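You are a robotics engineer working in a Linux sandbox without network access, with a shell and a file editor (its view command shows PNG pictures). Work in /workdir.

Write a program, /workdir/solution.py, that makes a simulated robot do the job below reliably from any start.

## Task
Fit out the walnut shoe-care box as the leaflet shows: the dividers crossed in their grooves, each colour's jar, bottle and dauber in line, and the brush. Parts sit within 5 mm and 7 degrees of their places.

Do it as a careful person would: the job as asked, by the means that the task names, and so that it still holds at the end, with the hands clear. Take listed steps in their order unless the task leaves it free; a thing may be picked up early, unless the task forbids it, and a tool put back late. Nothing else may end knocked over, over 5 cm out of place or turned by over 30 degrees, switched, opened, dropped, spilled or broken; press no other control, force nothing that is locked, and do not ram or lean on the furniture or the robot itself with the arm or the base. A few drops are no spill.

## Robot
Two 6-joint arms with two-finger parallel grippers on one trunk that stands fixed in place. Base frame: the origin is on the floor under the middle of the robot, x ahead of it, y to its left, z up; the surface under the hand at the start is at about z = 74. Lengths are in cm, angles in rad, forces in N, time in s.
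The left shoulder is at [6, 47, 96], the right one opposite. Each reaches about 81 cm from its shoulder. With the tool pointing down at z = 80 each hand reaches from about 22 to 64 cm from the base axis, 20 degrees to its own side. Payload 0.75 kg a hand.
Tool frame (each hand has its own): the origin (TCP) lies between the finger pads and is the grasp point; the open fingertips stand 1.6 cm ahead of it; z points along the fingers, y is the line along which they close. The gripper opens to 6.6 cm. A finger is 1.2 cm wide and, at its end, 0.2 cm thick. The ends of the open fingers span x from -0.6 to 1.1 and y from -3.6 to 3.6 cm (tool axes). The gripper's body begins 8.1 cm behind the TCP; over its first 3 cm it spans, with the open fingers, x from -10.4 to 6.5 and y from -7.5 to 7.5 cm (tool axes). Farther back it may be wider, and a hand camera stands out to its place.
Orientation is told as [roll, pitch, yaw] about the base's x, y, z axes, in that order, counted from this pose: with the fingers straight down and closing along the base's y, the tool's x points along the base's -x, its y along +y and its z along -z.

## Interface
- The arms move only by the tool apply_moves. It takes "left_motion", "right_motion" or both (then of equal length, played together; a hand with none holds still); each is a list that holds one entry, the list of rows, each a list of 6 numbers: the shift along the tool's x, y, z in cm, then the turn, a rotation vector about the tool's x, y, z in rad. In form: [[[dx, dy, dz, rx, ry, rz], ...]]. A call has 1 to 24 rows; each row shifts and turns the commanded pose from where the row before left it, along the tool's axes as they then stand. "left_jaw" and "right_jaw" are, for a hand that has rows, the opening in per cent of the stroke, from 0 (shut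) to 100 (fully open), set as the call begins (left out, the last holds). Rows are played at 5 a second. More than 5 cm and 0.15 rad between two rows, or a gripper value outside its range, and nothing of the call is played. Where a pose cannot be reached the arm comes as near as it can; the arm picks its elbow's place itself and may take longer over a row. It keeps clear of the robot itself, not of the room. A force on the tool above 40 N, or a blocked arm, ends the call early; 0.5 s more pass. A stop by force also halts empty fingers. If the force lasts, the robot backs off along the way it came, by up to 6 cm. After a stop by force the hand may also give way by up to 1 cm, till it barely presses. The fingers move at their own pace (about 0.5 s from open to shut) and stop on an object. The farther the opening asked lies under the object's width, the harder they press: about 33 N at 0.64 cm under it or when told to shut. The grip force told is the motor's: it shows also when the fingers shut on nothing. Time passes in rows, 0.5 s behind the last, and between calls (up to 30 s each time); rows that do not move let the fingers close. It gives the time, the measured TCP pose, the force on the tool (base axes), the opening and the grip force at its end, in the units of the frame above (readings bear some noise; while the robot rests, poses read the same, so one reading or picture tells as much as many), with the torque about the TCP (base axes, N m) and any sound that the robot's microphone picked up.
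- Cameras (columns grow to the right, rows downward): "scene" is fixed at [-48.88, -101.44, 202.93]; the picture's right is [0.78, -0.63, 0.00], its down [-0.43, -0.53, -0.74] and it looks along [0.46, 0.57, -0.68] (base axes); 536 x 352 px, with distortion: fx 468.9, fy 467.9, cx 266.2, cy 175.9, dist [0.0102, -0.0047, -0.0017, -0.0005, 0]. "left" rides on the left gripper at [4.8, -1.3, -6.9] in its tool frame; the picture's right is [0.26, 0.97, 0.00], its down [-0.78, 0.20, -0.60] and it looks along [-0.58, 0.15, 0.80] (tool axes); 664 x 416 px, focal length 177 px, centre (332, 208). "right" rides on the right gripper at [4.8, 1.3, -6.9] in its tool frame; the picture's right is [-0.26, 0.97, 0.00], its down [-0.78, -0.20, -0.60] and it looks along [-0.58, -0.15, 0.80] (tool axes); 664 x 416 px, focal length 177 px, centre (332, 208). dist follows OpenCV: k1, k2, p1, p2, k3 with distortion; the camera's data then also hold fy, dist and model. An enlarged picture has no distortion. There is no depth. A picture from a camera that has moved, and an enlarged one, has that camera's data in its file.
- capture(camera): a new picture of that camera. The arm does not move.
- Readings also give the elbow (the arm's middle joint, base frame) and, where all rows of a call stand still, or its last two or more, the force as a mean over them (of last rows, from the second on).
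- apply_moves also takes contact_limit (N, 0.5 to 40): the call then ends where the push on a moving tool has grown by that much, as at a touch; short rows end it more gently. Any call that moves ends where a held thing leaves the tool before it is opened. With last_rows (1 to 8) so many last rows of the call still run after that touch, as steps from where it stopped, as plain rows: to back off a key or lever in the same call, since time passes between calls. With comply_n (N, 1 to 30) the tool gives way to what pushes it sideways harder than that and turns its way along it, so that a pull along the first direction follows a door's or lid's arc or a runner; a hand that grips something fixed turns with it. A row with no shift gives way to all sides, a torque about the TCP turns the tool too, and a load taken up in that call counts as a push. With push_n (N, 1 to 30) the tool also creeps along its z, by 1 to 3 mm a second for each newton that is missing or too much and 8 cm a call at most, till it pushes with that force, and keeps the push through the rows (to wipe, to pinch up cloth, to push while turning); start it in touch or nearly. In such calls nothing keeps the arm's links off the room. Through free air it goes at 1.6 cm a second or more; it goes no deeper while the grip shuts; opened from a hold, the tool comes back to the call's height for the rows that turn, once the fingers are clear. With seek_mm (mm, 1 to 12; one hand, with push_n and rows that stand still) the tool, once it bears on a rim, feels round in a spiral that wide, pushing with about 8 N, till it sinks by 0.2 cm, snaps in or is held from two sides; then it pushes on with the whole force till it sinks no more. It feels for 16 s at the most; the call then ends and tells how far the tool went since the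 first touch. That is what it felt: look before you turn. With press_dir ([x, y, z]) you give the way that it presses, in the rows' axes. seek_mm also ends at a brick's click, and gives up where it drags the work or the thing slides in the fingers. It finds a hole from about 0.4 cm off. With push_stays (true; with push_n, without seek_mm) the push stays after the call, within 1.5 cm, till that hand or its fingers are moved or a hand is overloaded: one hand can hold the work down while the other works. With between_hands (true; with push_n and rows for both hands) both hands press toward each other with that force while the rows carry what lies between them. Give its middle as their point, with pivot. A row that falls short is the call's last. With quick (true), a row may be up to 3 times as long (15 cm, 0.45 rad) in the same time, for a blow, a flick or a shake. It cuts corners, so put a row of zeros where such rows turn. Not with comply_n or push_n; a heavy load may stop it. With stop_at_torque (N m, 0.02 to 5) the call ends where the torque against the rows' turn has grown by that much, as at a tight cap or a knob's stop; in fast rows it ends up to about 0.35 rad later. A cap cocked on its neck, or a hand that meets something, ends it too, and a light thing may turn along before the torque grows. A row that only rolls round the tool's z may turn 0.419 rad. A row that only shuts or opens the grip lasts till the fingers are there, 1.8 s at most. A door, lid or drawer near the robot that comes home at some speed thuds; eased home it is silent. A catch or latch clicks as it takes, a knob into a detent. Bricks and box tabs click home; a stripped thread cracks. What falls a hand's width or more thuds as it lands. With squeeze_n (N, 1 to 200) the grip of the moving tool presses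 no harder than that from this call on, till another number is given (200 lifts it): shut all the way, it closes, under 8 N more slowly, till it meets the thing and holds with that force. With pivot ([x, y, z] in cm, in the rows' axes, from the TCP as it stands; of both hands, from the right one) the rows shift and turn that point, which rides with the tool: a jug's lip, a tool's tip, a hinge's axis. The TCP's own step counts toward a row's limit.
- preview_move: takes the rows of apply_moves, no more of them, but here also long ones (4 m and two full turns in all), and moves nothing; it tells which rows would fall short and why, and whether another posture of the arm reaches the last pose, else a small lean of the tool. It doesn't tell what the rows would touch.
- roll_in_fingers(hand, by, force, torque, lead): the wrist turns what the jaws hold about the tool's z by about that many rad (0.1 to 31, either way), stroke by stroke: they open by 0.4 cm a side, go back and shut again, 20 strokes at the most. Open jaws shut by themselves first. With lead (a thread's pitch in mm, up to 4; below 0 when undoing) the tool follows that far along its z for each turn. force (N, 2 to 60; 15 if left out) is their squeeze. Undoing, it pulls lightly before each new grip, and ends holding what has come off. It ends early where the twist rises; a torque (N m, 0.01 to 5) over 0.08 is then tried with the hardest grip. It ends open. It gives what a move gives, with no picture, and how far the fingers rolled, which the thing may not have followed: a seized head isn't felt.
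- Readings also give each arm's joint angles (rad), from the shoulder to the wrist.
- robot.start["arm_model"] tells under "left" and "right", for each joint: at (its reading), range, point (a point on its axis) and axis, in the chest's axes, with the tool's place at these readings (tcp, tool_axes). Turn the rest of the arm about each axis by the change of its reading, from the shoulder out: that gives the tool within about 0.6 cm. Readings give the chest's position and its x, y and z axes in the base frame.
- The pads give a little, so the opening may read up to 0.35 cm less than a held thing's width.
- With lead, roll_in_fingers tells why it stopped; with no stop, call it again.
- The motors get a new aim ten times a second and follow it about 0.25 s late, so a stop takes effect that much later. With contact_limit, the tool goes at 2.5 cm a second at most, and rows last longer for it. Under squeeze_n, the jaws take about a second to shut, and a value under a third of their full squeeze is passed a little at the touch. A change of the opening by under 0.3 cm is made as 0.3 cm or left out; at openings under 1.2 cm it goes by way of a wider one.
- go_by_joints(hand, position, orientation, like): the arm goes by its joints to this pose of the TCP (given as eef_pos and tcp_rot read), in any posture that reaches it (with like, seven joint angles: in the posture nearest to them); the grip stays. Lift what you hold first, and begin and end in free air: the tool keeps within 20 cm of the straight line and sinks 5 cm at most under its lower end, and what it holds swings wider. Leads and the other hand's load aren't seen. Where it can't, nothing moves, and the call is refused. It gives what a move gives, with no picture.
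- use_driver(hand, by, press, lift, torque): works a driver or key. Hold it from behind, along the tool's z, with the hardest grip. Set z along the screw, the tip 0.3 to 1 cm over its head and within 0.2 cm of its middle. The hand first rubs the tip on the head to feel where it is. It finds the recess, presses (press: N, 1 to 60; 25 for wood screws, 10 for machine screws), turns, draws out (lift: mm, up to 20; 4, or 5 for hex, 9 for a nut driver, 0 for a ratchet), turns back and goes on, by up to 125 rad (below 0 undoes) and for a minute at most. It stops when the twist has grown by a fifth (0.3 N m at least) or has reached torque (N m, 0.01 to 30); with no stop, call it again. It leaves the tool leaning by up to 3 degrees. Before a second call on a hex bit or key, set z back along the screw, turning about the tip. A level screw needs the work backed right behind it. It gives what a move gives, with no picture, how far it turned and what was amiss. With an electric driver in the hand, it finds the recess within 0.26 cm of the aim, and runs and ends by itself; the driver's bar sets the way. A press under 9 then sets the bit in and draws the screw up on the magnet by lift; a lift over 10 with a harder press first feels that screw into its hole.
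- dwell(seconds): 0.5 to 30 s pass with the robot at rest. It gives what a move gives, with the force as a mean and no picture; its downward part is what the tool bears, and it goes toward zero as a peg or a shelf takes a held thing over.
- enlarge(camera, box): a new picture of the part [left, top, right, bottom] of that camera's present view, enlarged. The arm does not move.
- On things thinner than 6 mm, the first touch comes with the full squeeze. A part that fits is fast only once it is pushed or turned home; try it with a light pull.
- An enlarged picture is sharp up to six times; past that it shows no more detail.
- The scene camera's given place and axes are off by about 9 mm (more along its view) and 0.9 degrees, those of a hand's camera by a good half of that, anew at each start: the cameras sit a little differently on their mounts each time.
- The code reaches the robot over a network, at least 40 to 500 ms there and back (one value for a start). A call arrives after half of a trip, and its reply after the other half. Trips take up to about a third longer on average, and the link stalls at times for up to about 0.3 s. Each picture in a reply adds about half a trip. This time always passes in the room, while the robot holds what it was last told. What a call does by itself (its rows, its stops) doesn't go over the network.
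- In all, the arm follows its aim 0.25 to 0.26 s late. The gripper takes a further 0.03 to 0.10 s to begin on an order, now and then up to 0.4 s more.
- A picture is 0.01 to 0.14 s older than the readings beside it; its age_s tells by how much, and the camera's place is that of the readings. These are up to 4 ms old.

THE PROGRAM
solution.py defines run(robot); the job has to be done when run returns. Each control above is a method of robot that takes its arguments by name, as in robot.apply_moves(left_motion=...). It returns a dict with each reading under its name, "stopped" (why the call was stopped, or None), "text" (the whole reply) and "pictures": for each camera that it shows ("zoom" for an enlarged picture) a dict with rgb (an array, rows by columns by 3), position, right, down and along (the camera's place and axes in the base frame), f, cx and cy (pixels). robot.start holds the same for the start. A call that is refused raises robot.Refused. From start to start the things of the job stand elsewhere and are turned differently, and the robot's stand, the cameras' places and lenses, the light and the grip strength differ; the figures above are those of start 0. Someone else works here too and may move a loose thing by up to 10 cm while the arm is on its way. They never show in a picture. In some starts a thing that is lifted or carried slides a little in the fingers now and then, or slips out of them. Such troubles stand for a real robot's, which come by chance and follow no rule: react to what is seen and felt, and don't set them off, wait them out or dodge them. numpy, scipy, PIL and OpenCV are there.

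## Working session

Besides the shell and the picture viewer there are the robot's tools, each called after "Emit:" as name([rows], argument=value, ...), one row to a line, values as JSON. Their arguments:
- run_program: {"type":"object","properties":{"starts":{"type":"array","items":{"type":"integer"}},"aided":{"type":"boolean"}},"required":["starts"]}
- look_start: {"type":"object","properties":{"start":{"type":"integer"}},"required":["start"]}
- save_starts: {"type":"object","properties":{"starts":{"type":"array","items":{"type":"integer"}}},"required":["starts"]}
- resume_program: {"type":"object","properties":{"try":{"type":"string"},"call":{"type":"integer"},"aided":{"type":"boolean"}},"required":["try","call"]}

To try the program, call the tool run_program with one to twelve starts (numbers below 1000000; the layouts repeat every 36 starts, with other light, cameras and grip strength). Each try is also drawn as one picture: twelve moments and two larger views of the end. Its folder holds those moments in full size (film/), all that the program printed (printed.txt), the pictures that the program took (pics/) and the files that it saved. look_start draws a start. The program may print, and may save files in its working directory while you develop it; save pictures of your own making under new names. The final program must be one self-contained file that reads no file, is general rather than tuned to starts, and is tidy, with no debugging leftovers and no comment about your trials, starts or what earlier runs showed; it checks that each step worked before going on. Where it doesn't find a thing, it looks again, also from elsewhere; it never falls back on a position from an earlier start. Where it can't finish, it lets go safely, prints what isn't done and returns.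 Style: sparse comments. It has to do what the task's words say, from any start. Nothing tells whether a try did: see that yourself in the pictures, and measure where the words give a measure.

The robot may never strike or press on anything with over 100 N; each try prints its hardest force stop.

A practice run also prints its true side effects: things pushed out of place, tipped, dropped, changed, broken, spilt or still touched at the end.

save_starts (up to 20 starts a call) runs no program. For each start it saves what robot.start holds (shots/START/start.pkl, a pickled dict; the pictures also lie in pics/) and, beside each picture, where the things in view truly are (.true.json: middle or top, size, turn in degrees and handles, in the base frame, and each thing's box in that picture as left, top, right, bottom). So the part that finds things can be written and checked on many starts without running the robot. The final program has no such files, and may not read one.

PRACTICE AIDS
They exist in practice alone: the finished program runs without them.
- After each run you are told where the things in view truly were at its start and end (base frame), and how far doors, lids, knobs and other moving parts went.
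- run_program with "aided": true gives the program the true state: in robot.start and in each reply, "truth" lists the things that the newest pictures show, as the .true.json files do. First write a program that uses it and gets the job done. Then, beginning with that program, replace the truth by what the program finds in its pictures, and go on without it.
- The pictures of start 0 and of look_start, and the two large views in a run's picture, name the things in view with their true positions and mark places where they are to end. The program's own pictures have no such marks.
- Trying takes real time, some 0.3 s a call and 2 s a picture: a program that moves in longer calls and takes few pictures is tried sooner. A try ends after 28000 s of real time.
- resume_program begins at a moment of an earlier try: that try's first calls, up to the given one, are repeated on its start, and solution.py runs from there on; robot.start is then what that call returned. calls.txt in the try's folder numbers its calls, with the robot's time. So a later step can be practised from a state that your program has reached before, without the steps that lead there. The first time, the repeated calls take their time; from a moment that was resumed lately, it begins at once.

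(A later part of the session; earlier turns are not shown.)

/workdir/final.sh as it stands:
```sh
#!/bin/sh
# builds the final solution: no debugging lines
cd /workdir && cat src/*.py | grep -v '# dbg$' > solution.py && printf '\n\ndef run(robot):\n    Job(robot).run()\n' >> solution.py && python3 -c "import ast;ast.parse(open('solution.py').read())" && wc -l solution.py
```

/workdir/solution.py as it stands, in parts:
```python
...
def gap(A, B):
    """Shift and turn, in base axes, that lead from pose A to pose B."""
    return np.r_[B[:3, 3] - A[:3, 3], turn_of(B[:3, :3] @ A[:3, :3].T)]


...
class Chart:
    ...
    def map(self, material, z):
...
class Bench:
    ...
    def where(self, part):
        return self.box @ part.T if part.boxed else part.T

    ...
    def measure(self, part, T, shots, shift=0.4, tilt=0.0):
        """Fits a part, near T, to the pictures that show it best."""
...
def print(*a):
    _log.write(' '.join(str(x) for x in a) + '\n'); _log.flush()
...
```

```bash
cd /workdir && cat src/h_job.py
```

```text
# ---------------------------------------------------------------- the job

def skew(grasp):
    """How far the fingers are canted against the faces of a brush or a divider."""
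    return abs(grasp[1, 1] * grasp[2, 1])


class Job:
    def __init__(self, robot):
        self.bench = Bench(robot)
        self.planner = Planner(self.bench)
        self.checked, self.detours = [], 0

    def close_on(self, arm, leg, goal):
        arm.grip(0)
        print("   opening", arm.opening, gap(arm.tool, goal).round(3))  # dbg
        if not -0.45 < arm.opening - leg.grips.width < 0.25 + skew(leg.grasp):
            self.planner.failures.append((arm.hand, goal))
            raise Mishap("the fingers missed the %s" % leg.part.kind.name)

    def pick(self, leg):
        bench, arm, part, kind = self.bench, leg.arm, leg.part, leg.part.kind
        bench.call(arm)
        arm.jaw, self.detours = OPEN, 0
        T = bench.where(part) @ leg.turns[0]
        tip = carry(T @ leg.grasp, (PAD, 0, TIP))[2]
        above = max(1.0, (carry(T, kind.balls[:, :3])[:, 2] + kind.balls[:, 3]).max() - tip) + 0.6
        bench.travel(arm, arm.angles(shifted(T @ leg.grasp, (above + 2.5) * UP))[0])
        shot = bench.shoot(arm)
        bench.check_box(shot)
        T = bench.where(part) @ leg.turns[0]
        score, seen = bench.measure_either(part, T, [shot], 0.3, 0.0 if T[2, 2] > 0.999 else 0.03)
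        print("  pick", kind.name, arm.hand, "score", round(score, 2), "off", gap(T, seen).round(2), "lean", round(math.degrees(math.asin(leg.grasp[0, 2]))), "cost", round(leg.cost, 1), "relay" * leg.relay, "spare" * (leg.seat is None))  # dbg
        if score < (0.21 if kind.flat else 0.27) - 0.02 * (SEARCHES - part.searches):
            part.T = None
            raise Mishap("the %s isn't where it was" % kind.name)
        bench.put(part, seen)
        if not bench.roll_call(shot, part) or seen[:3, 2] @ T[:3, 2] < 0.9:
            raise Mishap("something has moved")
        goal = seen @ leg.grasp
        arm.jaw = min(OPEN, leg.grips.gape + 2.5 * skew(leg.grasp))
        goal = shifted(goal, max(0, TABLE + 0.05 - carry(goal, arm.balls[:, :3])[:, 2].min()) * UP)
        arm.glide(shifted(goal, above * UP))
        arm.settle(goal, CONTACT, 0.15)
        arm.descend(goal, CONTACT)
        grasp = inv(seen) @ arm.tool
        print("   down", gap(arm.tool, goal).round(3))  # dbg
        self.close_on(arm, leg, goal)
        grasp = grasp @ pose((0, carry(inv(grasp), carry(leg.grasp, CONTACT))[1], 0))
        arm.held, arm.grips = (part, grasp), leg.grips
        part.T, part.searches, part.vain = None, SEARCHES, []
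        arm.glide(shifted(arm.tool, LIFT * UP), 1.2, False)
        self.see_held(arm, bench.shoot(arm), trim=False)

    def hand_over(self, giver, leg):
        bench, taker, part = self.bench, leg.arm, leg.part
        bench.call(giver)
        bench.travel(giver, giver.angles(leg.seat.T @ giver.held[1])[0])
        self.see_held(giver, bench.shoot(giver))
        T = giver.load @ leg.turns[0]
        taker.jaw, bench.busy = OPEN, taker
        bench.travel(taker, taker.angles(backed(T @ leg.grasp, STAGE))[0])
        try:
            taker.jaw = leg.grips.gape
            for distance in (4.5, 2.0):
                taker.glide(backed(T @ leg.grasp, distance), 1.5)
                score, seen = bench.measure_either(part, T, [bench.shoot(taker)], 0.35, 0.03)
                print("  take", part.kind.name, taker.hand, "score", round(score, 2), "off", gap(T, seen).round(2), "cost", round(leg.cost, 1))  # dbg
                if score < 0.25 or seen[:3, 2] @ T[:3, 2] < 0.9:
                    giver.held = part, giver.held[1] if score < 0.25 else inv(seen) @ giver.tool
                    raise Mishap("the %s isn't held as it seemed" % part.kind.name)
                T = seen
            taker.glide(T @ leg.grasp, 1.0)
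            taker.settle(T @ leg.grasp, CONTACT)
            self.close_on(taker, leg, T @ leg.grasp)
        except Mishap:
            taker.grip(leg.grips.gape)
            taker.glide(backed(taker.tool, STAGE), 1.5, False)
            raise
        taker.held, taker.grips, giver.held = (part, leg.grasp), leg.grips, None
        giver.grip(min(OPEN, giver.opening + 1.2))
        giver.glide(backed(giver.tool, 6), 1.5, False)
        bench.call(taker)
        self.see_held(taker, bench.shoot(taker))

    def see_held(self, arm, shot, trim=True):
        """Measures how the part sits in the fingers, by a picture of either hand. Without trim, only a real slide counts."""
        (part, grasp), tool, T, own = arm.held, arm.tool, arm.load, shot.arm is arm
        cant = 0.15 * skew(grasp) * (not part.kind.round)
        blockers, fits = self.bench.things() + [(GRIPPER, tool)] * (not own), []
        for scale in (1, 4):
            shifts, turns = (0.2 * scale, 0.05, 0.2 * scale), (0.015 + cant * scale, 0.04 * scale, 0.012)
            if not own:
                shifts, turns = (0.12, 0, 0.12), (0, 0.04 * scale, 0)
            freedom = loose(carry(tool, CONTACT), shifts, turns, tool[:3, :3])
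            fits.append(fit([(shot, part.kind.shape, T)], freedom, blockers))
        slid = fits[1].score > fits[0].score + 0.05
        found = fits[int(slid)]
        print("   lifted" if not trim else "   held" if own else "   watched", [round(float(f.score), 2) for f in fits], found.count, gap(inv(tool) @ T, inv(tool) @ found.motion @ T).round(3))  # dbg
        if found.score > 0.2 and (trim or slid):
            arm.held = part, inv(found.motion @ T) @ tool

    def aim(self, leg, depth, watched):
        """Looks at the seat and at the part in the fingers, and hovers just over the seat. Gives the tool's pose that seats the part."""
        bench, arm = self.bench, leg.arm
        for _ in range(4):
            if watched:
                side = bench.watch(arm, arm.load[:3, 3] + UP)
                box_there = bench.check_box(side)
            shot = bench.shoot(arm)
            self.see_held(arm, shot)
            box = bench.check_box(shot)
            if watched:
                side.camera = box @ inv(box_there) @ side.camera
                self.see_held(arm, side)
            if not bench.roll_call(shot) and not leg.seat.boxed:
                raise Mishap("something has moved")
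            goal = (box @ leg.seat.T if leg.seat.boxed else leg.seat.T) @ leg.turns[1] @ arm.held[1]
            if np.linalg.norm(gap(arm.tool, goal)[3:]) < 0.1:
                arm.glide(shifted(goal, (depth + 0.5) * UP), 1.0)
                return goal
            self.approach(leg, depth)
        raise Mishap("the %s doesn't stay put in the fingers" % leg.part.kind.name)

    def approach(self, leg, depth):
        arm = leg.arm
        other = self.planner.onward(arm, leg.seat)
        if not np.isfinite(other.cost):
            raise Mishap("the %s can't be put down as it is held" % leg.part.kind.name)
        leg.turns = other.turns
        goal = self.bench.where(leg.seat) @ leg.turns[1] @ arm.held[1]
        self.bench.call(arm)
        self.bench.travel(arm, arm.angles(shifted(goal, (depth + 1.8) * UP))[0])

    def work_in(self, arm, goal, start, end, rows, sway):
        """Lowers the part from one height over its seat to another, swaying it lightly so that it finds its way."""
        part, grasp = arm.held
        foot = inv(grasp)[:3, 3]
        axes = (goal @ inv(grasp))[:2, :2]
        light = arm.nimble(arm.angles(goal)[0], foot)
        sway = sway * np.array([1, 1, 0.0 if part.kind.round else 0.08])
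        path = [arm.now]
        for k in range(1, rows + 1):
            wave = sway * np.sin(2 * np.pi * k / np.array([17, 7.3, 11.5])) * min(1, (rows - k) / 2)
            c = arm.angles(shifted(goal, (start + (end - start) * k / rows) * UP))[0]
            path.append(c + light @ np.r_[axes @ wave[:2], wave[2]])
        arm.track(np.array(path))
        print("   work", round(start, 1), round(end, 1), "left", round(arm.height(goal, CONTACT), 2), gap(arm.tool, goal).round(3))  # dbg
        return arm.height(goal, CONTACT)

    def insert(self, arm, goal, depth, attempt):
        """Works a divider or a dauber into its narrow seat, and tells whether it went home."""
        sway = (0.12, 0.18, 0.25)[attempt % 3]
        arm.settle(goal, inv(arm.held[1])[:3, 3], 0.06)
        print("   hover", gap(arm.tool, shifted(goal, (depth + 0.5) * UP)).round(3))  # dbg
        if (self.work_in(arm, goal, depth + 0.3, depth - 0.6, 20, sway) > depth - 0.2
                or self.work_in(arm, goal, depth - 0.6, depth - 1.1, 14, sway) > depth - 0.6):
            return False
        left = self.work_in(arm, goal, depth - 1.1, -0.3, 18, 0.08)
        return left < 0.2 or left < 1.3 and self.work_in(arm, goal, -0.3, -0.7, 18, 0.15) < 0.2

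    def lower(self, arm, goal, sway):
        arm.settle(goal, inv(arm.held[1])[:3, 3], 0.1)
        arm.glide(shifted(goal, -0.2 * UP), 0.8, False)
        print("   down", gap(arm.tool, goal).round(3))  # dbg
        return arm.height(goal, CONTACT) < 0.1 or self.work_in(arm, goal, -0.2, -0.6, 8, sway) < 1.0

    def place(self, leg):
        bench, arm, part, kind = self.bench, leg.arm, leg.part, leg.part.kind
        depth = RIM - FLOOR if leg.seat.boxed else 0.0
        self.approach(leg, depth)
        narrow = leg.seat.boxed and kind.size[1] < 3
        hidden = kind in DAUBERS and not -0.2 < -arm.held[1][2, 0] < 0.6
        for attempt in range(4):
            goal = self.aim(leg, depth, narrow and (hidden or attempt > 0))
            if self.insert(arm, goal, depth, attempt) if narrow else self.lower(arm, goal, 0.1 * leg.seat.boxed):
                break
            arm.glide(shifted(goal, (depth + 1.8) * UP), 1.0, False)
            bench.calibration.unsettle(0.1, 0.005)
        else:
            self.planner.failures.append((arm.hand, goal))
            self.planner.misses[arm, leg.seat] += 1
            raise Mishap("the %s doesn't go down" % kind.name)
        bench.calibration.unsettle(0.05, 0.002)
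        bench.put(part, bench.where(leg.seat) @ leg.turns[1])
        part.seat = None if leg.relay else leg.seat
        self.release(arm)
        shot, bench.just_found = bench.anchor(bench.shoot(arm)), False
        score, seen = bench.measure(part, bench.where(part), [shot], 0.25, 0.03)
        print("  placed", kind.name, round(score, 2), gap(bench.where(part), seen).round(3))  # dbg
        if score < 0.25:
            part.T = part.seat = None
        elif not leg.seat.boxed:
            bench.put(part, bench.measure(part, bench.where(part), [shot])[1])

    def release(self, arm):
        width, arm.held = arm.opening, None
        arm.grip(min(OPEN, width + 1.0))
        steps = np.array([shifted(arm.tool, rise * UP) for rise in np.arange(2.8, 7)])
        arm.glide(steps[np.minimum(self.bench.room(steps, gripper_balls(arm.side, OPEN))[0], 0.2).argmax()], 1.0, False)
        arm.jaw = OPEN
        arm.glide(shifted(arm.tool, 2.4 * UP), 2.0)

    def inspect(self, parts):
        """Checks seated parts from several sides; one that is out of place is taken as loose again."""
        bench, shots = self.bench, []
        for _ in range(4):
            target = np.mean([bench.where(part)[:3, 3] for part in parts], 0)
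            shots.append(bench.anchor(bench.view(target + 3 * UP, 16, shots)))
            if len(shots) > 1:
                found = [(part, *bench.measure(part, bench.where(part), shots, 0.2, 0.03)) for part in parts]
                for part, score, seen in found: print("  inspect", part.kind.name, round(score, 2), np.round(part.seat.offset(inv(bench.box) @ seen), 3))  # dbg
                found = [(part, score, seen) for part, score, seen in found if score < 0.3 or not part.seat.holds(inv(bench.box) @ seen)]
                parts = [part for part, _, _ in found]
                if not parts:
                    return True
        for part, score, seen in found:
            print("UNSEATED", part.kind.name)  # dbg
            bench.put(part, seen)
            part.seat, part.T = None, part.T if score >= 0.3 else None
        return False

    def abandon(self, arm):
        """Lays the held part down on a free spot, whichever way up."""
        bench, part, balls = self.bench, arm.held[0], arm.balls
        height = TABLE + (balls[:, 2] + balls[:, 3]).max() + 0.1
        spots = grid(np.arange(bench.ground.front, 60, 3.0), np.arange(-36, 37, 3.0), np.arange(8) * np.pi / 4)
        tools = np.array([tool_pose((x, y, height), azimuth) for x, y, azimuth in spots])
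        free, depth = bench.room(shifted(tools, 2 * UP), balls)
        goal = tools[(arm.strain(tools) + depth - 4 * free + 5 * ~bench.ground.bears(tools, balls[-len(part.kind.balls):])).argmin()]
        bench.call(arm)
        bench.travel(arm, arm.angles(shifted(goal, 2 * UP))[0])
        arm.glide(goal, 1.0, False)
        part.last = carry(arm.load, part.kind.middle)
        self.release(arm)

    def open_seats(self, step):
        return [seat for seat in step if not any(part.seat is seat for part in self.bench.parts)]

    def pass_on(self, arm, step):
        """Deals with a part that is in the hand with no leg under way."""
        part = arm.held[0]
        goals = [seat for seats in STEPS for seat in self.open_seats(seats) if seat.kind is part.kind]
        self.detours += 1
        leg = self.planner.go_on(arm, goals, goals[0] in step) if self.detours < 7 else Leg()
        if not np.isfinite(leg.cost):
            print("ABANDON", part.kind.name)  # dbg
            self.abandon(arm)
        elif leg.arm is arm:
            self.place(leg)
        else:
            self.hand_over(arm, leg)

    def advance(self):
        """Takes the next step, and tells whether there was one left."""
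        bench, planner = self.bench, self.planner
        step = next((step for step in STEPS if self.open_seats(step) or step not in self.checked), [])
        seats = self.open_seats(step)
        for arm in bench.arms:
            if arm.held:
                self.pass_on(arm, step)
                return True
        for part in bench.parts:
            if part.T is None and part.searches:
                bench.locate(part)
        if not step:
            return False
        if not seats:
            if self.inspect([part for part in bench.parts if part.seat in step or part.seat and part.kind.round and step is STEPS[-1]]):
                self.checked.append(step)
            return True
        leg = planner.next_leg(seats)
        if leg is None:
            doubtful = [part for part in bench.parts if part.searches and not part.seat and any(part.kind is seat.kind for seat in seats)]
            for part in doubtful:
                part.T = None
            return bool(doubtful)
        try:
            self.pick(leg)
        except Mishap:
            leg.part.vain += [] if leg.arm.held else [leg.part.last]
            leg.part.T = leg.part.T if len(leg.part.vain) % 2 else None
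            raise
        if leg.seat:
            self.place(leg)
        return True

    def recover(self, trouble):
        """Gets the busy arm clear and finds out what the hands still hold. Tells whether the work can go on."""
        bench, busy = self.bench, self.bench.busy
        if isinstance(trouble, Stopped):
            self.planner.failures.append((busy.hand, busy.tool))
        for arm in bench.arms:
            if arm.held:
                held, part = arm.held, arm.held[0]
                part.last, arm.held = carry(arm.load, part.kind.middle), None
                arm.grip(0)
                arm.held = held if arm.opening > arm.grips.width - 0.45 else None
        if busy.held:
            busy.glide(shifted(busy.tool, max(1.0, TABLE + RIM + 2 - busy.load[2, 3]) * UP), 1.0, False)
        elif busy.jaw < OPEN:
            self.release(busy)
        elif isinstance(trouble, Stopped):
            busy.glide(shifted(busy.tool, 3 * UP), 1.0, False)
        return not isinstance(trouble, BoxMoved) or bench.relocate_box() or bench.relocate_box()

    def finish(self):
        """Empties the hands and takes them clear."""
        for arm in self.bench.arms:
            if arm.held:
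                self.abandon(arm)
        for arm in self.bench.arms:
            self.bench.busy = arm
            self.bench.park(arm)
        return False

    def persist(self, step, turns):
        """Repeats a step, through mishaps, for as long as it has something to do."""
        trouble = None
        for _ in range(turns):
            try:
                if trouble and not self.recover(trouble):
                    return
                trouble = None
                if not step():
                    return
            except (Mishap, np.linalg.LinAlgError) as mishap:
                trouble = mishap
                print("MISHAP", trouble, "opening", self.bench.busy.opening, self.bench.busy.tool[:3, 3].round(1))  # dbg

    def run(self):
        self.persist(lambda: not self.bench.survey(), 3)
        if self.bench.ground:
            self.persist(self.advance, 120)
        else:
            print("The box wasn't found.")
        self.persist(self.finish, 4)
        missing = [seat.kind.name for step in STEPS for seat in self.open_seats(step)]
        if missing:
            print("Not in place:", ", ".join(missing))
        else:
            print("The box is fitted out." if STEPS[-1] in self.checked else "The last check of the box is missing.")
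```

```bash
cd /workdir && sed -n 95,235p runs/044_start2214/log.txt | cut -c1-170
```

```text
   down [ 0.066 -0.043 -0.038 -0.005 -0.004 -0.001]
   opening 0.48 [-0.054 -0.047 -0.004 -0.006  0.001 -0.003]
   [call 108 picture 32]
   lifted [0.54, 0.54] 97 [ 0.055 -0.016  0.055 -0.006 -0.002 -0.007]
   [call 113 picture 33]
   held [0.79, 0.8] 96 [ 0.07  -0.001 -0.024 -0.007  0.006 -0.008]
   box fit 0.66 0.65 530 [-0.107 -0.098 -0.055 -0.002  0.001 -0.002]
   hover [-0.013 -0.027  0.178 -0.004  0.002 -0.003]
   work 3.7 2.8 left 3.29 [ 0.03  -0.128 -3.29  -0.004  0.007 -0.   ]
   [call 119 picture 34]
   box fit 0.68 0.64 496 [ 0.069  0.023  0.046  0.002 -0.003 -0.001]
   [call 120 picture 35]
   held [0.81, 0.82] 97 [-0.048  0.013  0.026 -0.005 -0.01  -0.001]
   box fit 0.66 0.65 552 [-0.087 -0.049 -0.021 -0.002  0.    -0.   ]
   watched [0.73, 0.73] 148 [ 0.01  -0.    -0.099  0.    -0.01   0.   ]
   hover [-0.091 -0.053 -0.314  0.003 -0.002  0.001]
   work 3.7 2.8 left 3.24 [-0.068 -0.117 -3.237 -0.007  0.005 -0.003]
   [call 128 picture 36]
   box fit 0.69 0.65 483 [ 0.008  0.037  0.048  0.001 -0.001  0.   ]
   [call 129 picture 37]
   held [0.83, 0.84] 101 [-0.213 -0.006  0.171  0.002 -0.048  0.   ]
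   box fit 0.66 0.66 540 [-0.041 -0.057 -0.04  -0.002 -0.    -0.001]
   watched [0.75, 0.75] 145 [-0.018  0.    -0.069  0.    -0.017  0.   ]
   hover [-0.001  0.03   0.043 -0.     0.002 -0.001]
   work 3.7 2.8 left 3.39 [ 0.09  -0.073 -3.388 -0.005  0.004  0.001]
   [call 135 picture 38]
   box fit 0.67 0.62 495 [ 0.031  0.04   0.013  0.002 -0.003  0.001]
   [call 136 picture 39]
   held [0.8, 0.79] 102 [-0.084  0.012  0.061 -0.002 -0.017  0.001]
   box fit 0.67 0.66 560 [-0.037 -0.045 -0.034 -0.002 -0.    -0.001]
   watched [0.73, 0.74] 145 [ 0.013  0.    -0.043  0.    -0.008 -0.   ]
   hover [-0.018  0.047 -0.031 -0.001 -0.002 -0.003]
   work 3.7 2.8 left 3.28 [-0.153 -0.128 -3.281 -0.006  0.007 -0.004]
MISHAP the short divider doesn't go down opening 0.48 [44.1 -2.4 83.9]
   [call 145 picture 40]
   held [0.78, 0.78] 104 [ 0.022 -0.012  0.16   0.003 -0.021 -0.002]
   box fit 0.65 0.64 425 [-0.029 -0.011 -0.042 -0.001  0.001  0.   ]
   hover [-0.02  -0.021  0.143  0.002 -0.    -0.002]
   work 3.7 2.8 left 3.14 [-0.109 -0.068 -3.134  0.     0.008 -0.007]
   work 2.8 2.3 left 2.76 [-0.335 -0.08  -2.755 -0.007  0.012 -0.001]
   work 2.3 -0.3 left 2.4 [-0.519 -0.288 -2.382 -0.018  0.023  0.002]
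   [call 153 picture 41]
   box fit 0.69 0.67 638 [ 0.087  0.116  0.025  0.001 -0.001  0.   ]
   [call 154 picture 42]
   held [0.45, 0.79] 122 [-1.123  0.026  0.114 -0.006 -0.289  0.001]
   box fit 0.66 0.64 465 [-0.036 -0.044 -0.025 -0.001  0.001 -0.002]
   watched [0.75, 0.75] 144 [ 0.024  0.    -0.021  0.    -0.016  0.   ]
   [call 160 picture 43]
   box fit 0.65 0.63 585 [ 0.     0.014  0.041  0.     0.    -0.002]
   [call 161 picture 44]
   held [0.76, 0.76] 125 [ 0.049 -0.021  0.121  0.005 -0.006 -0.001]
   box fit 0.71 0.68 500 [-0.022 -0.051 -0.049 -0.001  0.    -0.002]
   watched [0.64, 0.64] 140 [-0.034 -0.    -0.177 -0.     0.008  0.   ]
   hover [-0.034  0.021  0.029 -0.003 -0.001  0.008]
   work 3.7 2.8 left 2.84 [-0.009 -0.066 -2.838  0.001  0.004 -0.002]
   work 2.8 2.3 left 2.14 [ 0.036  0.04  -2.136  0.004  0.    -0.009]
   work 2.3 -0.3 left 0.51 [-0.129 -0.179 -0.503  0.     0.003 -0.003]
   work -0.3 -0.7 left 0.53 [-0.177 -0.242 -0.522 -0.002  0.012 -0.004]
   [call 169 picture 45]
   box fit 0.66 0.65 589 [-0.058  0.015  0.024  0.001 -0.     0.001]
   [call 170 picture 46]
   held [0.74, 0.76] 124 [-0.045  0.01   0.154 -0.001 -0.023 -0.001]
   box fit 0.71 0.67 500 [-0.023 -0.047 -0.02  -0.001  0.    -0.001]
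   watched [0.73, 0.73] 139 [-0.042 -0.    -0.099 -0.     0.004 -0.   ]
   hover [ 0.039 -0.06  -0.152  0.009 -0.002 -0.001]
   work 3.7 2.8 left 2.88 [-0.061 -0.123 -2.884  0.     0.001 -0.005]
   work 2.8 2.3 left 2.17 [ 0.028 -0.079 -2.169  0.002 -0.002 -0.001]
   work 2.3 -0.3 left 0.53 [-0.2   -0.204 -0.52  -0.003  0.011 -0.004]
   work -0.3 -0.7 left 0.52 [-0.272 -0.327 -0.51  -0.004  0.01  -0.007]
   [call 180 picture 47]
   box fit 0.66 0.63 580 [ 0.046  0.122  0.002  0.001 -0.001 -0.   ]
   [call 181 picture 48]
   held [0.74, 0.75] 124 [-0.005  0.015  0.126 -0.004 -0.019  0.001]
   box fit 0.71 0.67 506 [-0.002 -0.032 -0.038 -0.001 -0.    -0.001]
   watched [0.62, 0.63] 140 [-0.048  0.    -0.124 -0.     0.004  0.   ]
   hover [-0.044 -0.073 -0.251  0.003  0.002  0.   ]
   work 3.7 2.8 left 3.4 [-0.078 -0.079 -3.399  0.005  0.008 -0.009]
MISHAP the short divider doesn't go down opening 0.48 [43.8  3.6 83.3]
   [call 194 picture 49]
   held [0.57, 0.58] 122 [-0.145 -0.041  0.132  0.009 -0.022  0.004]
   box fit 0.65 0.54 86 [ 0.063 -0.057 -0.049 -0.001  0.001  0.   ]
   down [-0.029  0.058  0.023  0.003  0.005 -0.003]
   [call 201 picture 50]
   box fit 0.67 0.6 229 [ 0.051 -0.037 -0.034 -0.001 -0.001  0.001]
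  placed short divider 0.58 [-0.052 -0.184 -0.233  0.006 -0.011  0.003]
   [call 205 picture 51]
   box fit 0.77 0.77 62 [ 0.024  0.081 -0.025  0.001  0.     0.001]
  pick short divider left score 0.57 off [ 0.02 -0.01  0.04  0.    0.    0.  ] lean 16 cost 0.7  
   down [-0.012  0.064 -0.057  0.003  0.003 -0.002]
   opening 0.48 [ 0.017  0.004  0.003  0.001  0.002 -0.001]
   [call 213 picture 52]
   lifted [0.52, 0.52] 51 [-0.061  0.012 -0.058  0.001  0.006  0.003]
   [call 217 picture 53]
   held [0.73, 0.74] 52 [-0.045 -0.004 -0.071  0.004  0.006  0.006]
   box fit 0.65 0.63 411 [ 0.041  0.073 -0.017  0.001 -0.002  0.   ]
   hover [-0.02  -0.053 -0.14  -0.004 -0.005  0.004]
   work 3.7 2.8 left 2.71 [ 0.048 -0.101 -2.71  -0.004 -0.003 -0.002]
   work 2.8 2.3 left 2.17 [ 0.009 -0.001 -2.169 -0.001 -0.002 -0.002]
   work 2.3 -0.3 left -0.02 [-0.013 -0.018  0.023  0.     0.002 -0.003]
   [call 228 picture 54]
   box fit 0.72 0.71 408 [-0.004  0.062  0.004  0.    -0.003 -0.001]
  placed short divider 0.72 [-0.02  -0.025  0.024  0.     0.003  0.005]
   [call 231 picture 55]
  pick short divider right score 0.58 off [ 0.    0.19 -0.18  0.    0.    0.02] lean -32 cost 4.7  
   down [-0.025 -0.08  -0.013 -0.003  0.     0.001]
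   opening 0.48 [-0.035 -0.08   0.007 -0.002  0.001  0.001]
   [call 237 picture 56]
   lifted [0.63, 0.63] 46 [ 0.011 -0.008  0.015  0.007 -0.007 -0.002]
   [call 242 picture 57]
   held [0.72, 0.71] 44 [ 0.03   0.021  0.029 -0.007  0.017 -0.006]
   box fit 0.69 0.67 520 [-0.02   0.023 -0.014 -0.001  0.001 -0.002]
   hover [-0.026  0.003 -0.097 -0.001  0.004 -0.001]
   work 3.7 2.8 left 3.01 [-0.019 -0.133 -3.    -0.001  0.008 -0.001]
   work 2.8 2.3 left 2.47 [-0.005 -0.108 -2.465 -0.004  0.006 -0.003]
   work 2.3 -0.3 left 0.08 [-0.095 -0.104 -0.077 -0.002  0.007 -0.002]
   [call 253 picture 58]
   box fit 0.65 0.64 573 [-0.048 -0.042  0.017 -0.001  0.     0.   ]
  placed short divider 0.77 [-0.027 -0.019 -0.011 -0.    -0.01  -0.002]
   [call 256 picture 59]
   box fit 0.7 0.69 677 [ 0.047  0.015 -0.027 -0.    -0.001  0.   ]
   [call 258 picture 60]
   box fit 0.71 0.69 497 [ 0.021  0.035 -0.003 -0.    -0.002  0.   ]
  inspect short divider 0.62 [0.028 0.004]
  inspect short divider 0.67 [0.024 0.004]
  inspect short divider 0.76 [0.087 0.003]
   [call 262 picture 61]
  pick blue jar left score 0.47 off [ 0.07 -0.12 -0.05  0.    0.    0.  ] lean 52 cost 3.7  
   down [ 0.078 -0.04  -0.058 -0.    -0.007 -0.002]
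   opening 3.96 [-0.034  0.031 -0.158  0.005  0.001 -0.001]
   [call 267 picture 62]
   lifted [0.41, 0.43] 103 [ 0.007  0.045 -0.183 -0.005  0.017  0.004]
   [call 271 picture 63]
   held [0.45, 0.44] 103 [ 0.012  0.027 -0.148 -0.004 -0.01   0.003]
   box fit 0.68 0.64 399 [ 0.005  0.045 -0.014  0.002 -0.003  0.003]
   down [-0.105  0.023  0.04  -0.004  0.007  0.001]
   [call 277 picture 64]
   box fit 0.69 0.68 502 [-0.014  0.041 -0.017  0.002 -0.001  0.001]
  placed blue jar 0.56 [ 0.233 -0.145 -0.091 -0.007  0.011  0.   ]
   [call 280 picture 65]
   box fit 0.66 0.63 455 [-0.048 -0.04   0.025  0.001  0.001 -0.   ]
  pick red jar left score 0.45 off [-0.09 -0.05  0.06  0.    0.    0.  ] lean 32 cost 0.8  
```

```bash
cd /workdir && sed -n 100,165p runs/044_start2223/log.txt | cut -c1-170; echo ......; grep -n "brown bottle" runs/044_start2223/log.txt | cut -c1-170
```

```text
  placed short divider 0.77 [-0.072  0.053  0.163 -0.    -0.002  0.   ]
   [call 113 picture 33]
  pick short divider right score 0.62 off [-0.16  0.09 -0.07  0.    0.    0.  ] lean 0 cost 0.7  
   down [-0.068 -0.027 -0.043 -0.006  0.001 -0.001]
   opening 0.49 [-0.067  0.022 -0.023 -0.006 -0.     0.003]
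   [call 123 picture 34]
   lifted [0.48, 0.49] 90 [-0.065  0.003  0.098 -0.01  -0.012 -0.005]
   [call 128 picture 35]
   held [0.81, 0.82] 88 [-0.112  0.01   0.037 -0.009 -0.007 -0.005]
   box fit 0.63 0.58 456 [ 0.068  0.038  0.006  0.005  0.003 -0.   ]
   hover [-0.044  0.001 -0.1    0.004 -0.003  0.002]
   work 3.7 2.8 left 3.36 [ 0.128 -0.067 -3.357 -0.002  0.002 -0.004]
   [call 133 picture 36]
   box fit 0.65 0.61 400 [ 0.032 -0.024  0.07   0.    -0.002 -0.   ]
   [call 134 picture 37]
   held [0.78, 0.79] 90 [-0.202  0.003  0.069 -0.003 -0.015 -0.001]
   box fit 0.62 0.56 475 [-0.005  0.037  0.04   0.004  0.004  0.   ]
   watched [0.71, 0.71] 148 [ 0.168  0.    -0.077  0.     0.012  0.   ]
   hover [-0.006  0.068 -0.09   0.002 -0.004 -0.001]
   work 3.7 2.8 left 3.34 [ 0.046 -0.216 -3.336 -0.006  0.008 -0.004]
   [call 142 picture 38]
   box fit 0.66 0.61 387 [ 0.01  -0.017  0.043  0.    -0.002 -0.   ]
   [call 143 picture 39]
   held [0.76, 0.77] 90 [-0.154  0.009  0.087 -0.003 -0.012  0.001]
   box fit 0.63 0.57 466 [-0.006  0.006  0.013  0.004  0.004  0.001]
   watched [0.7, 0.7] 147 [ 0.141  0.    -0.07   0.     0.004 -0.   ]
   hover [ 0.059  0.011 -0.064 -0.005  0.004 -0.001]
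   work 3.7 2.8 left 3.34 [-0.045 -0.225 -3.335 -0.005  0.007 -0.006]
   [call 148 picture 40]
   box fit 0.65 0.61 409 [ 0.039  0.032 -0.007  0.001 -0.002  0.   ]
   [call 149 picture 41]
   held [0.78, 0.78] 90 [-0.098 -0.017  0.082  0.004 -0.006 -0.002]
   box fit 0.63 0.57 466 [-0.025  0.011  0.034  0.003  0.004  0.   ]
   watched [0.7, 0.7] 148 [ 0.082 -0.    -0.074 -0.    -0.002  0.   ]
   hover [ 0.001 -0.042  0.002 -0.004  0.     0.002]
   work 3.7 2.8 left 3.32 [-0.012 -0.19  -3.318 -0.006  0.005 -0.001]
MISHAP the short divider doesn't go down opening 0.49 [ 42.2 -10.2  84.2]
   [call 159 picture 42]
   held [0.79, 0.79] 90 [-0.043  0.008  0.083 -0.001 -0.013  0.002]
   box fit 0.62 0.6 314 [-0.026  0.04   0.004  0.003  0.002  0.   ]
   hover [-0.026  0.02  -0.46   0.002  0.003  0.003]
   work 3.7 2.8 left 2.52 [ 0.121  0.152 -2.523  0.008 -0.006  0.001]
   work 2.8 2.3 left 1.87 [ 0.108  0.159 -1.874  0.008 -0.005  0.002]
   work 2.3 -0.3 left -0.06 [ 0.004  0.148  0.057  0.004 -0.001  0.001]
   [call 168 picture 43]
   box fit 0.57 0.52 351 [ 0.028 -0.004  0.047  0.002  0.002 -0.002]
  placed short divider 0.76 [ 0.008  0.    -0.093  0.     0.008  0.001]
   [call 171 picture 44]
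  pick short divider right score 0.61 off [-0.1   0.05 -0.18  0.    0.    0.  ] lean 0 cost 3.7  
   down [ 0.033 -0.054 -0.099 -0.    -0.002 -0.005]
   opening 0.49 [ 0.026 -0.049 -0.098 -0.002 -0.001 -0.003]
   [call 179 picture 45]
   lifted [0.47, 0.47] 56 [-0.057 -0.003  0.02   0.002 -0.001 -0.002]
   [call 183 picture 46]
   held [0.76, 0.77] 56 [-0.03   0.018 -0.003 -0.004 -0.003 -0.004]
   box fit 0.63 0.59 436 [-0.015  0.053  0.009  0.001  0.001  0.001]
   hover [-0.033  0.028  0.017 -0.003  0.001 -0.002]
   work 3.7 2.8 left 2.67 [-0.057  0.011 -2.674 -0.003  0.001  0.006]
   work 2.8 2.3 left 2.24 [ 0.05   0.013 -2.242  0.004 -0.001  0.001]
   work 2.3 -0.3 left -0.01 [ 0.025 -0.032  0.009  0.001 -0.001 -0.001]
   [call 194 picture 47]
   box fit 0.68 0.67 566 [-0.016  0.     0.028  0.     0.001 -0.   ]
  placed short divider 0.74 [ 0.043 -0.036 -0.071 -0.    -0.001  0.004]
   [call 196 picture 48]
   box fit 0.69 0.68 672 [-0.008 -0.039  0.018  0.     0.    -0.001]
   [call 198 picture 49]
......
43:   find brown bottle 1 1.71 0 [58.27 13.39 78.2   0.    0.    1.  ]
264:  pick brown bottle left score 0.47 off [0.03 0.08 0.   0.   0.   0.  ] lean 40 cost 1.3  
275:  placed brown bottle 0.68 [ 0.128 -0.24   0.05   0.009  0.01   0.   ]
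295:  inspect brown bottle 0.63 [0.291 0.01 ]
390:  inspect brown bottle 0.71 [0.441 0.015]
404:  inspect brown bottle 0.69 [0.439 0.014]
407:  inspect brown bottle 0.65 [0.437 0.014]
408:UNSEATED brown bottle
411:  pick brown bottle right score 0.7 off [-0.05 -0.04  0.02  0.    0.    0.  ] lean 16 cost 0.1  
422:  placed brown bottle 0.74 [-0.109 -0.319  0.055 -0.018  0.025 -0.   ]
428:  inspect brown bottle 0.68 [0.135 0.018]
```

```bash
cd /workdir && cp -r src src_044 && ./final.sh && cat > dev/lint.py <<'EOF'
import ast, re, collections
src = open('/workdir/solution.py').read()
tree = ast.parse(src)
names = collections.Counter(re.findall(r'[A-Za-z_][A-Za-z_0-9]*', src))
defs = set()
for n in ast.walk(tree):
    if isinstance(n, (ast.FunctionDef, ast.ClassDef)): defs.add(n.name)
    if isinstance(n, ast.Attribute) and isinstance(n.ctx, ast.Store): defs.add(n.attr)
    if isinstance(n, (ast.Import, ast.ImportFrom)):
        for a in n.names: defs.add(a.asname or a.name)
for n in tree.body:
    if isinstance(n, ast.Assign):
        for t in n.targets:
            for m in ast.walk(t):
                if isinstance(m, ast.Name): defs.add(m.id)
print('defined once only:', [d for d in defs if names[d] < 2])
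# unused locals / args
for f in ast.walk(tree):
    if isinstance(f, ast.FunctionDef):
        stores = {m.id for m in ast.walk(f) if isinstance(m, ast.Name) and isinstance(m.ctx, ast.Store)} | {a.arg for a in f.args.args}
        loads = {m.id for m in ast.walk(f) if isinstance(m, ast.Name) and isinstance(m.ctx, ast.Load)}
        un = stores - loads - {'_', 'self'}
        if un: print('unused in', f.name, un)
loads = {n.attr for n in ast.walk(tree) if isinstance(n, ast.Attribute) and isinstance(n.ctx, ast.Load)}
print('attrs never read:', {n.attr for n in ast.walk(tree) if isinstance(n, ast.Attribute) and isinstance(n.ctx, ast.Store)} - loads)
print('longest line', max(map(len, src.splitlines())))
EOF
python3 dev/lint.py; grep -n "print(\|open(\|truth\|dbg\|pickle" solution.py; echo; grep -n "#" solution.py | cut -c1-200
```

```text
2061 solution.py
defined once only: []
unused in place {'seen'}
attrs never read: set()
longest line 147
2051:            print("The box wasn't found.")
2055:            print("Not in place:", ", ".join(missing))
2057:            print("The box is fitted out." if STEPS[-1] in self.checked else "The last check of the box is missing.")

18:# ---------------------------------------------------------------- geometry
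110:# ---------------------------------------------------------------- shapes
234:# The box's frame: x towards the rail with the holes, y away from the brush bay, z from the table.
329:# The fingers' middle lies beside the TCP by PAD along the tool's x; their ends are TIP ahead of it.
370:# ---------------------------------------------------------------- pictures and fitting
373:# Shades of each material beside a table of the colour above, the first two as lit from the top, and the leeway of their hue.
606:# ---------------------------------------------------------------- arms
612:DECK = np.array([14.0, 82.0])  # x and z of the front edge of the robot's own body
692:        self.error = np.zeros(12)  # joint offsets, the fingers' shift, the camera's turn
693:        self.band = np.array([1.4, 23, 5, 1.5, 4, 2]) / 1000  # half of what each joint's friction swallows
871:# ---------------------------------------------------------------- what is where
1191:# ---------------------------------------------------------------- the bench as the pictures show it
1205:        self.searches, self.vain = SEARCHES, []  # where it was reached for in vain
1219:        self.first = []  # the survey's pictures
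1524:# ---------------------------------------------------------------- planning
1526:LIFT, STAGE = 4.4, 9.0  # how far a part is raised after a pick, and from how far a hand comes to take one over
1729:# ---------------------------------------------------------------- the job
```

```bash
cd /workdir && python3 - <<'EOF'
p='src/h_job.py'
s=open(p).read()
a='''        score, seen = bench.measure(part, bench.where(part), [shot], 0.25, 0.03)
        print("  placed", kind.name, round(score, 2), gap(bench.where(part), seen).round(3))  # dbg
        if score < 0.25:
'''
b='''        print("  placed", kind.name)  # dbg
        if bench.measure(part, bench.where(part), [shot], 0.25, 0.03)[0] < 0.25:
'''
assert s.count(a)==1
open(p,'w').write(s.replace(a,b))
EOF
./final.sh && python3 dev/lint.py && cp solution.py final_045.py && md5sum solution.py
```

```text
2060 solution.py
defined once only: []
attrs never read: set()
longest line 147
a38e949768b67ee959daaf8d617866b8  solution.py
```

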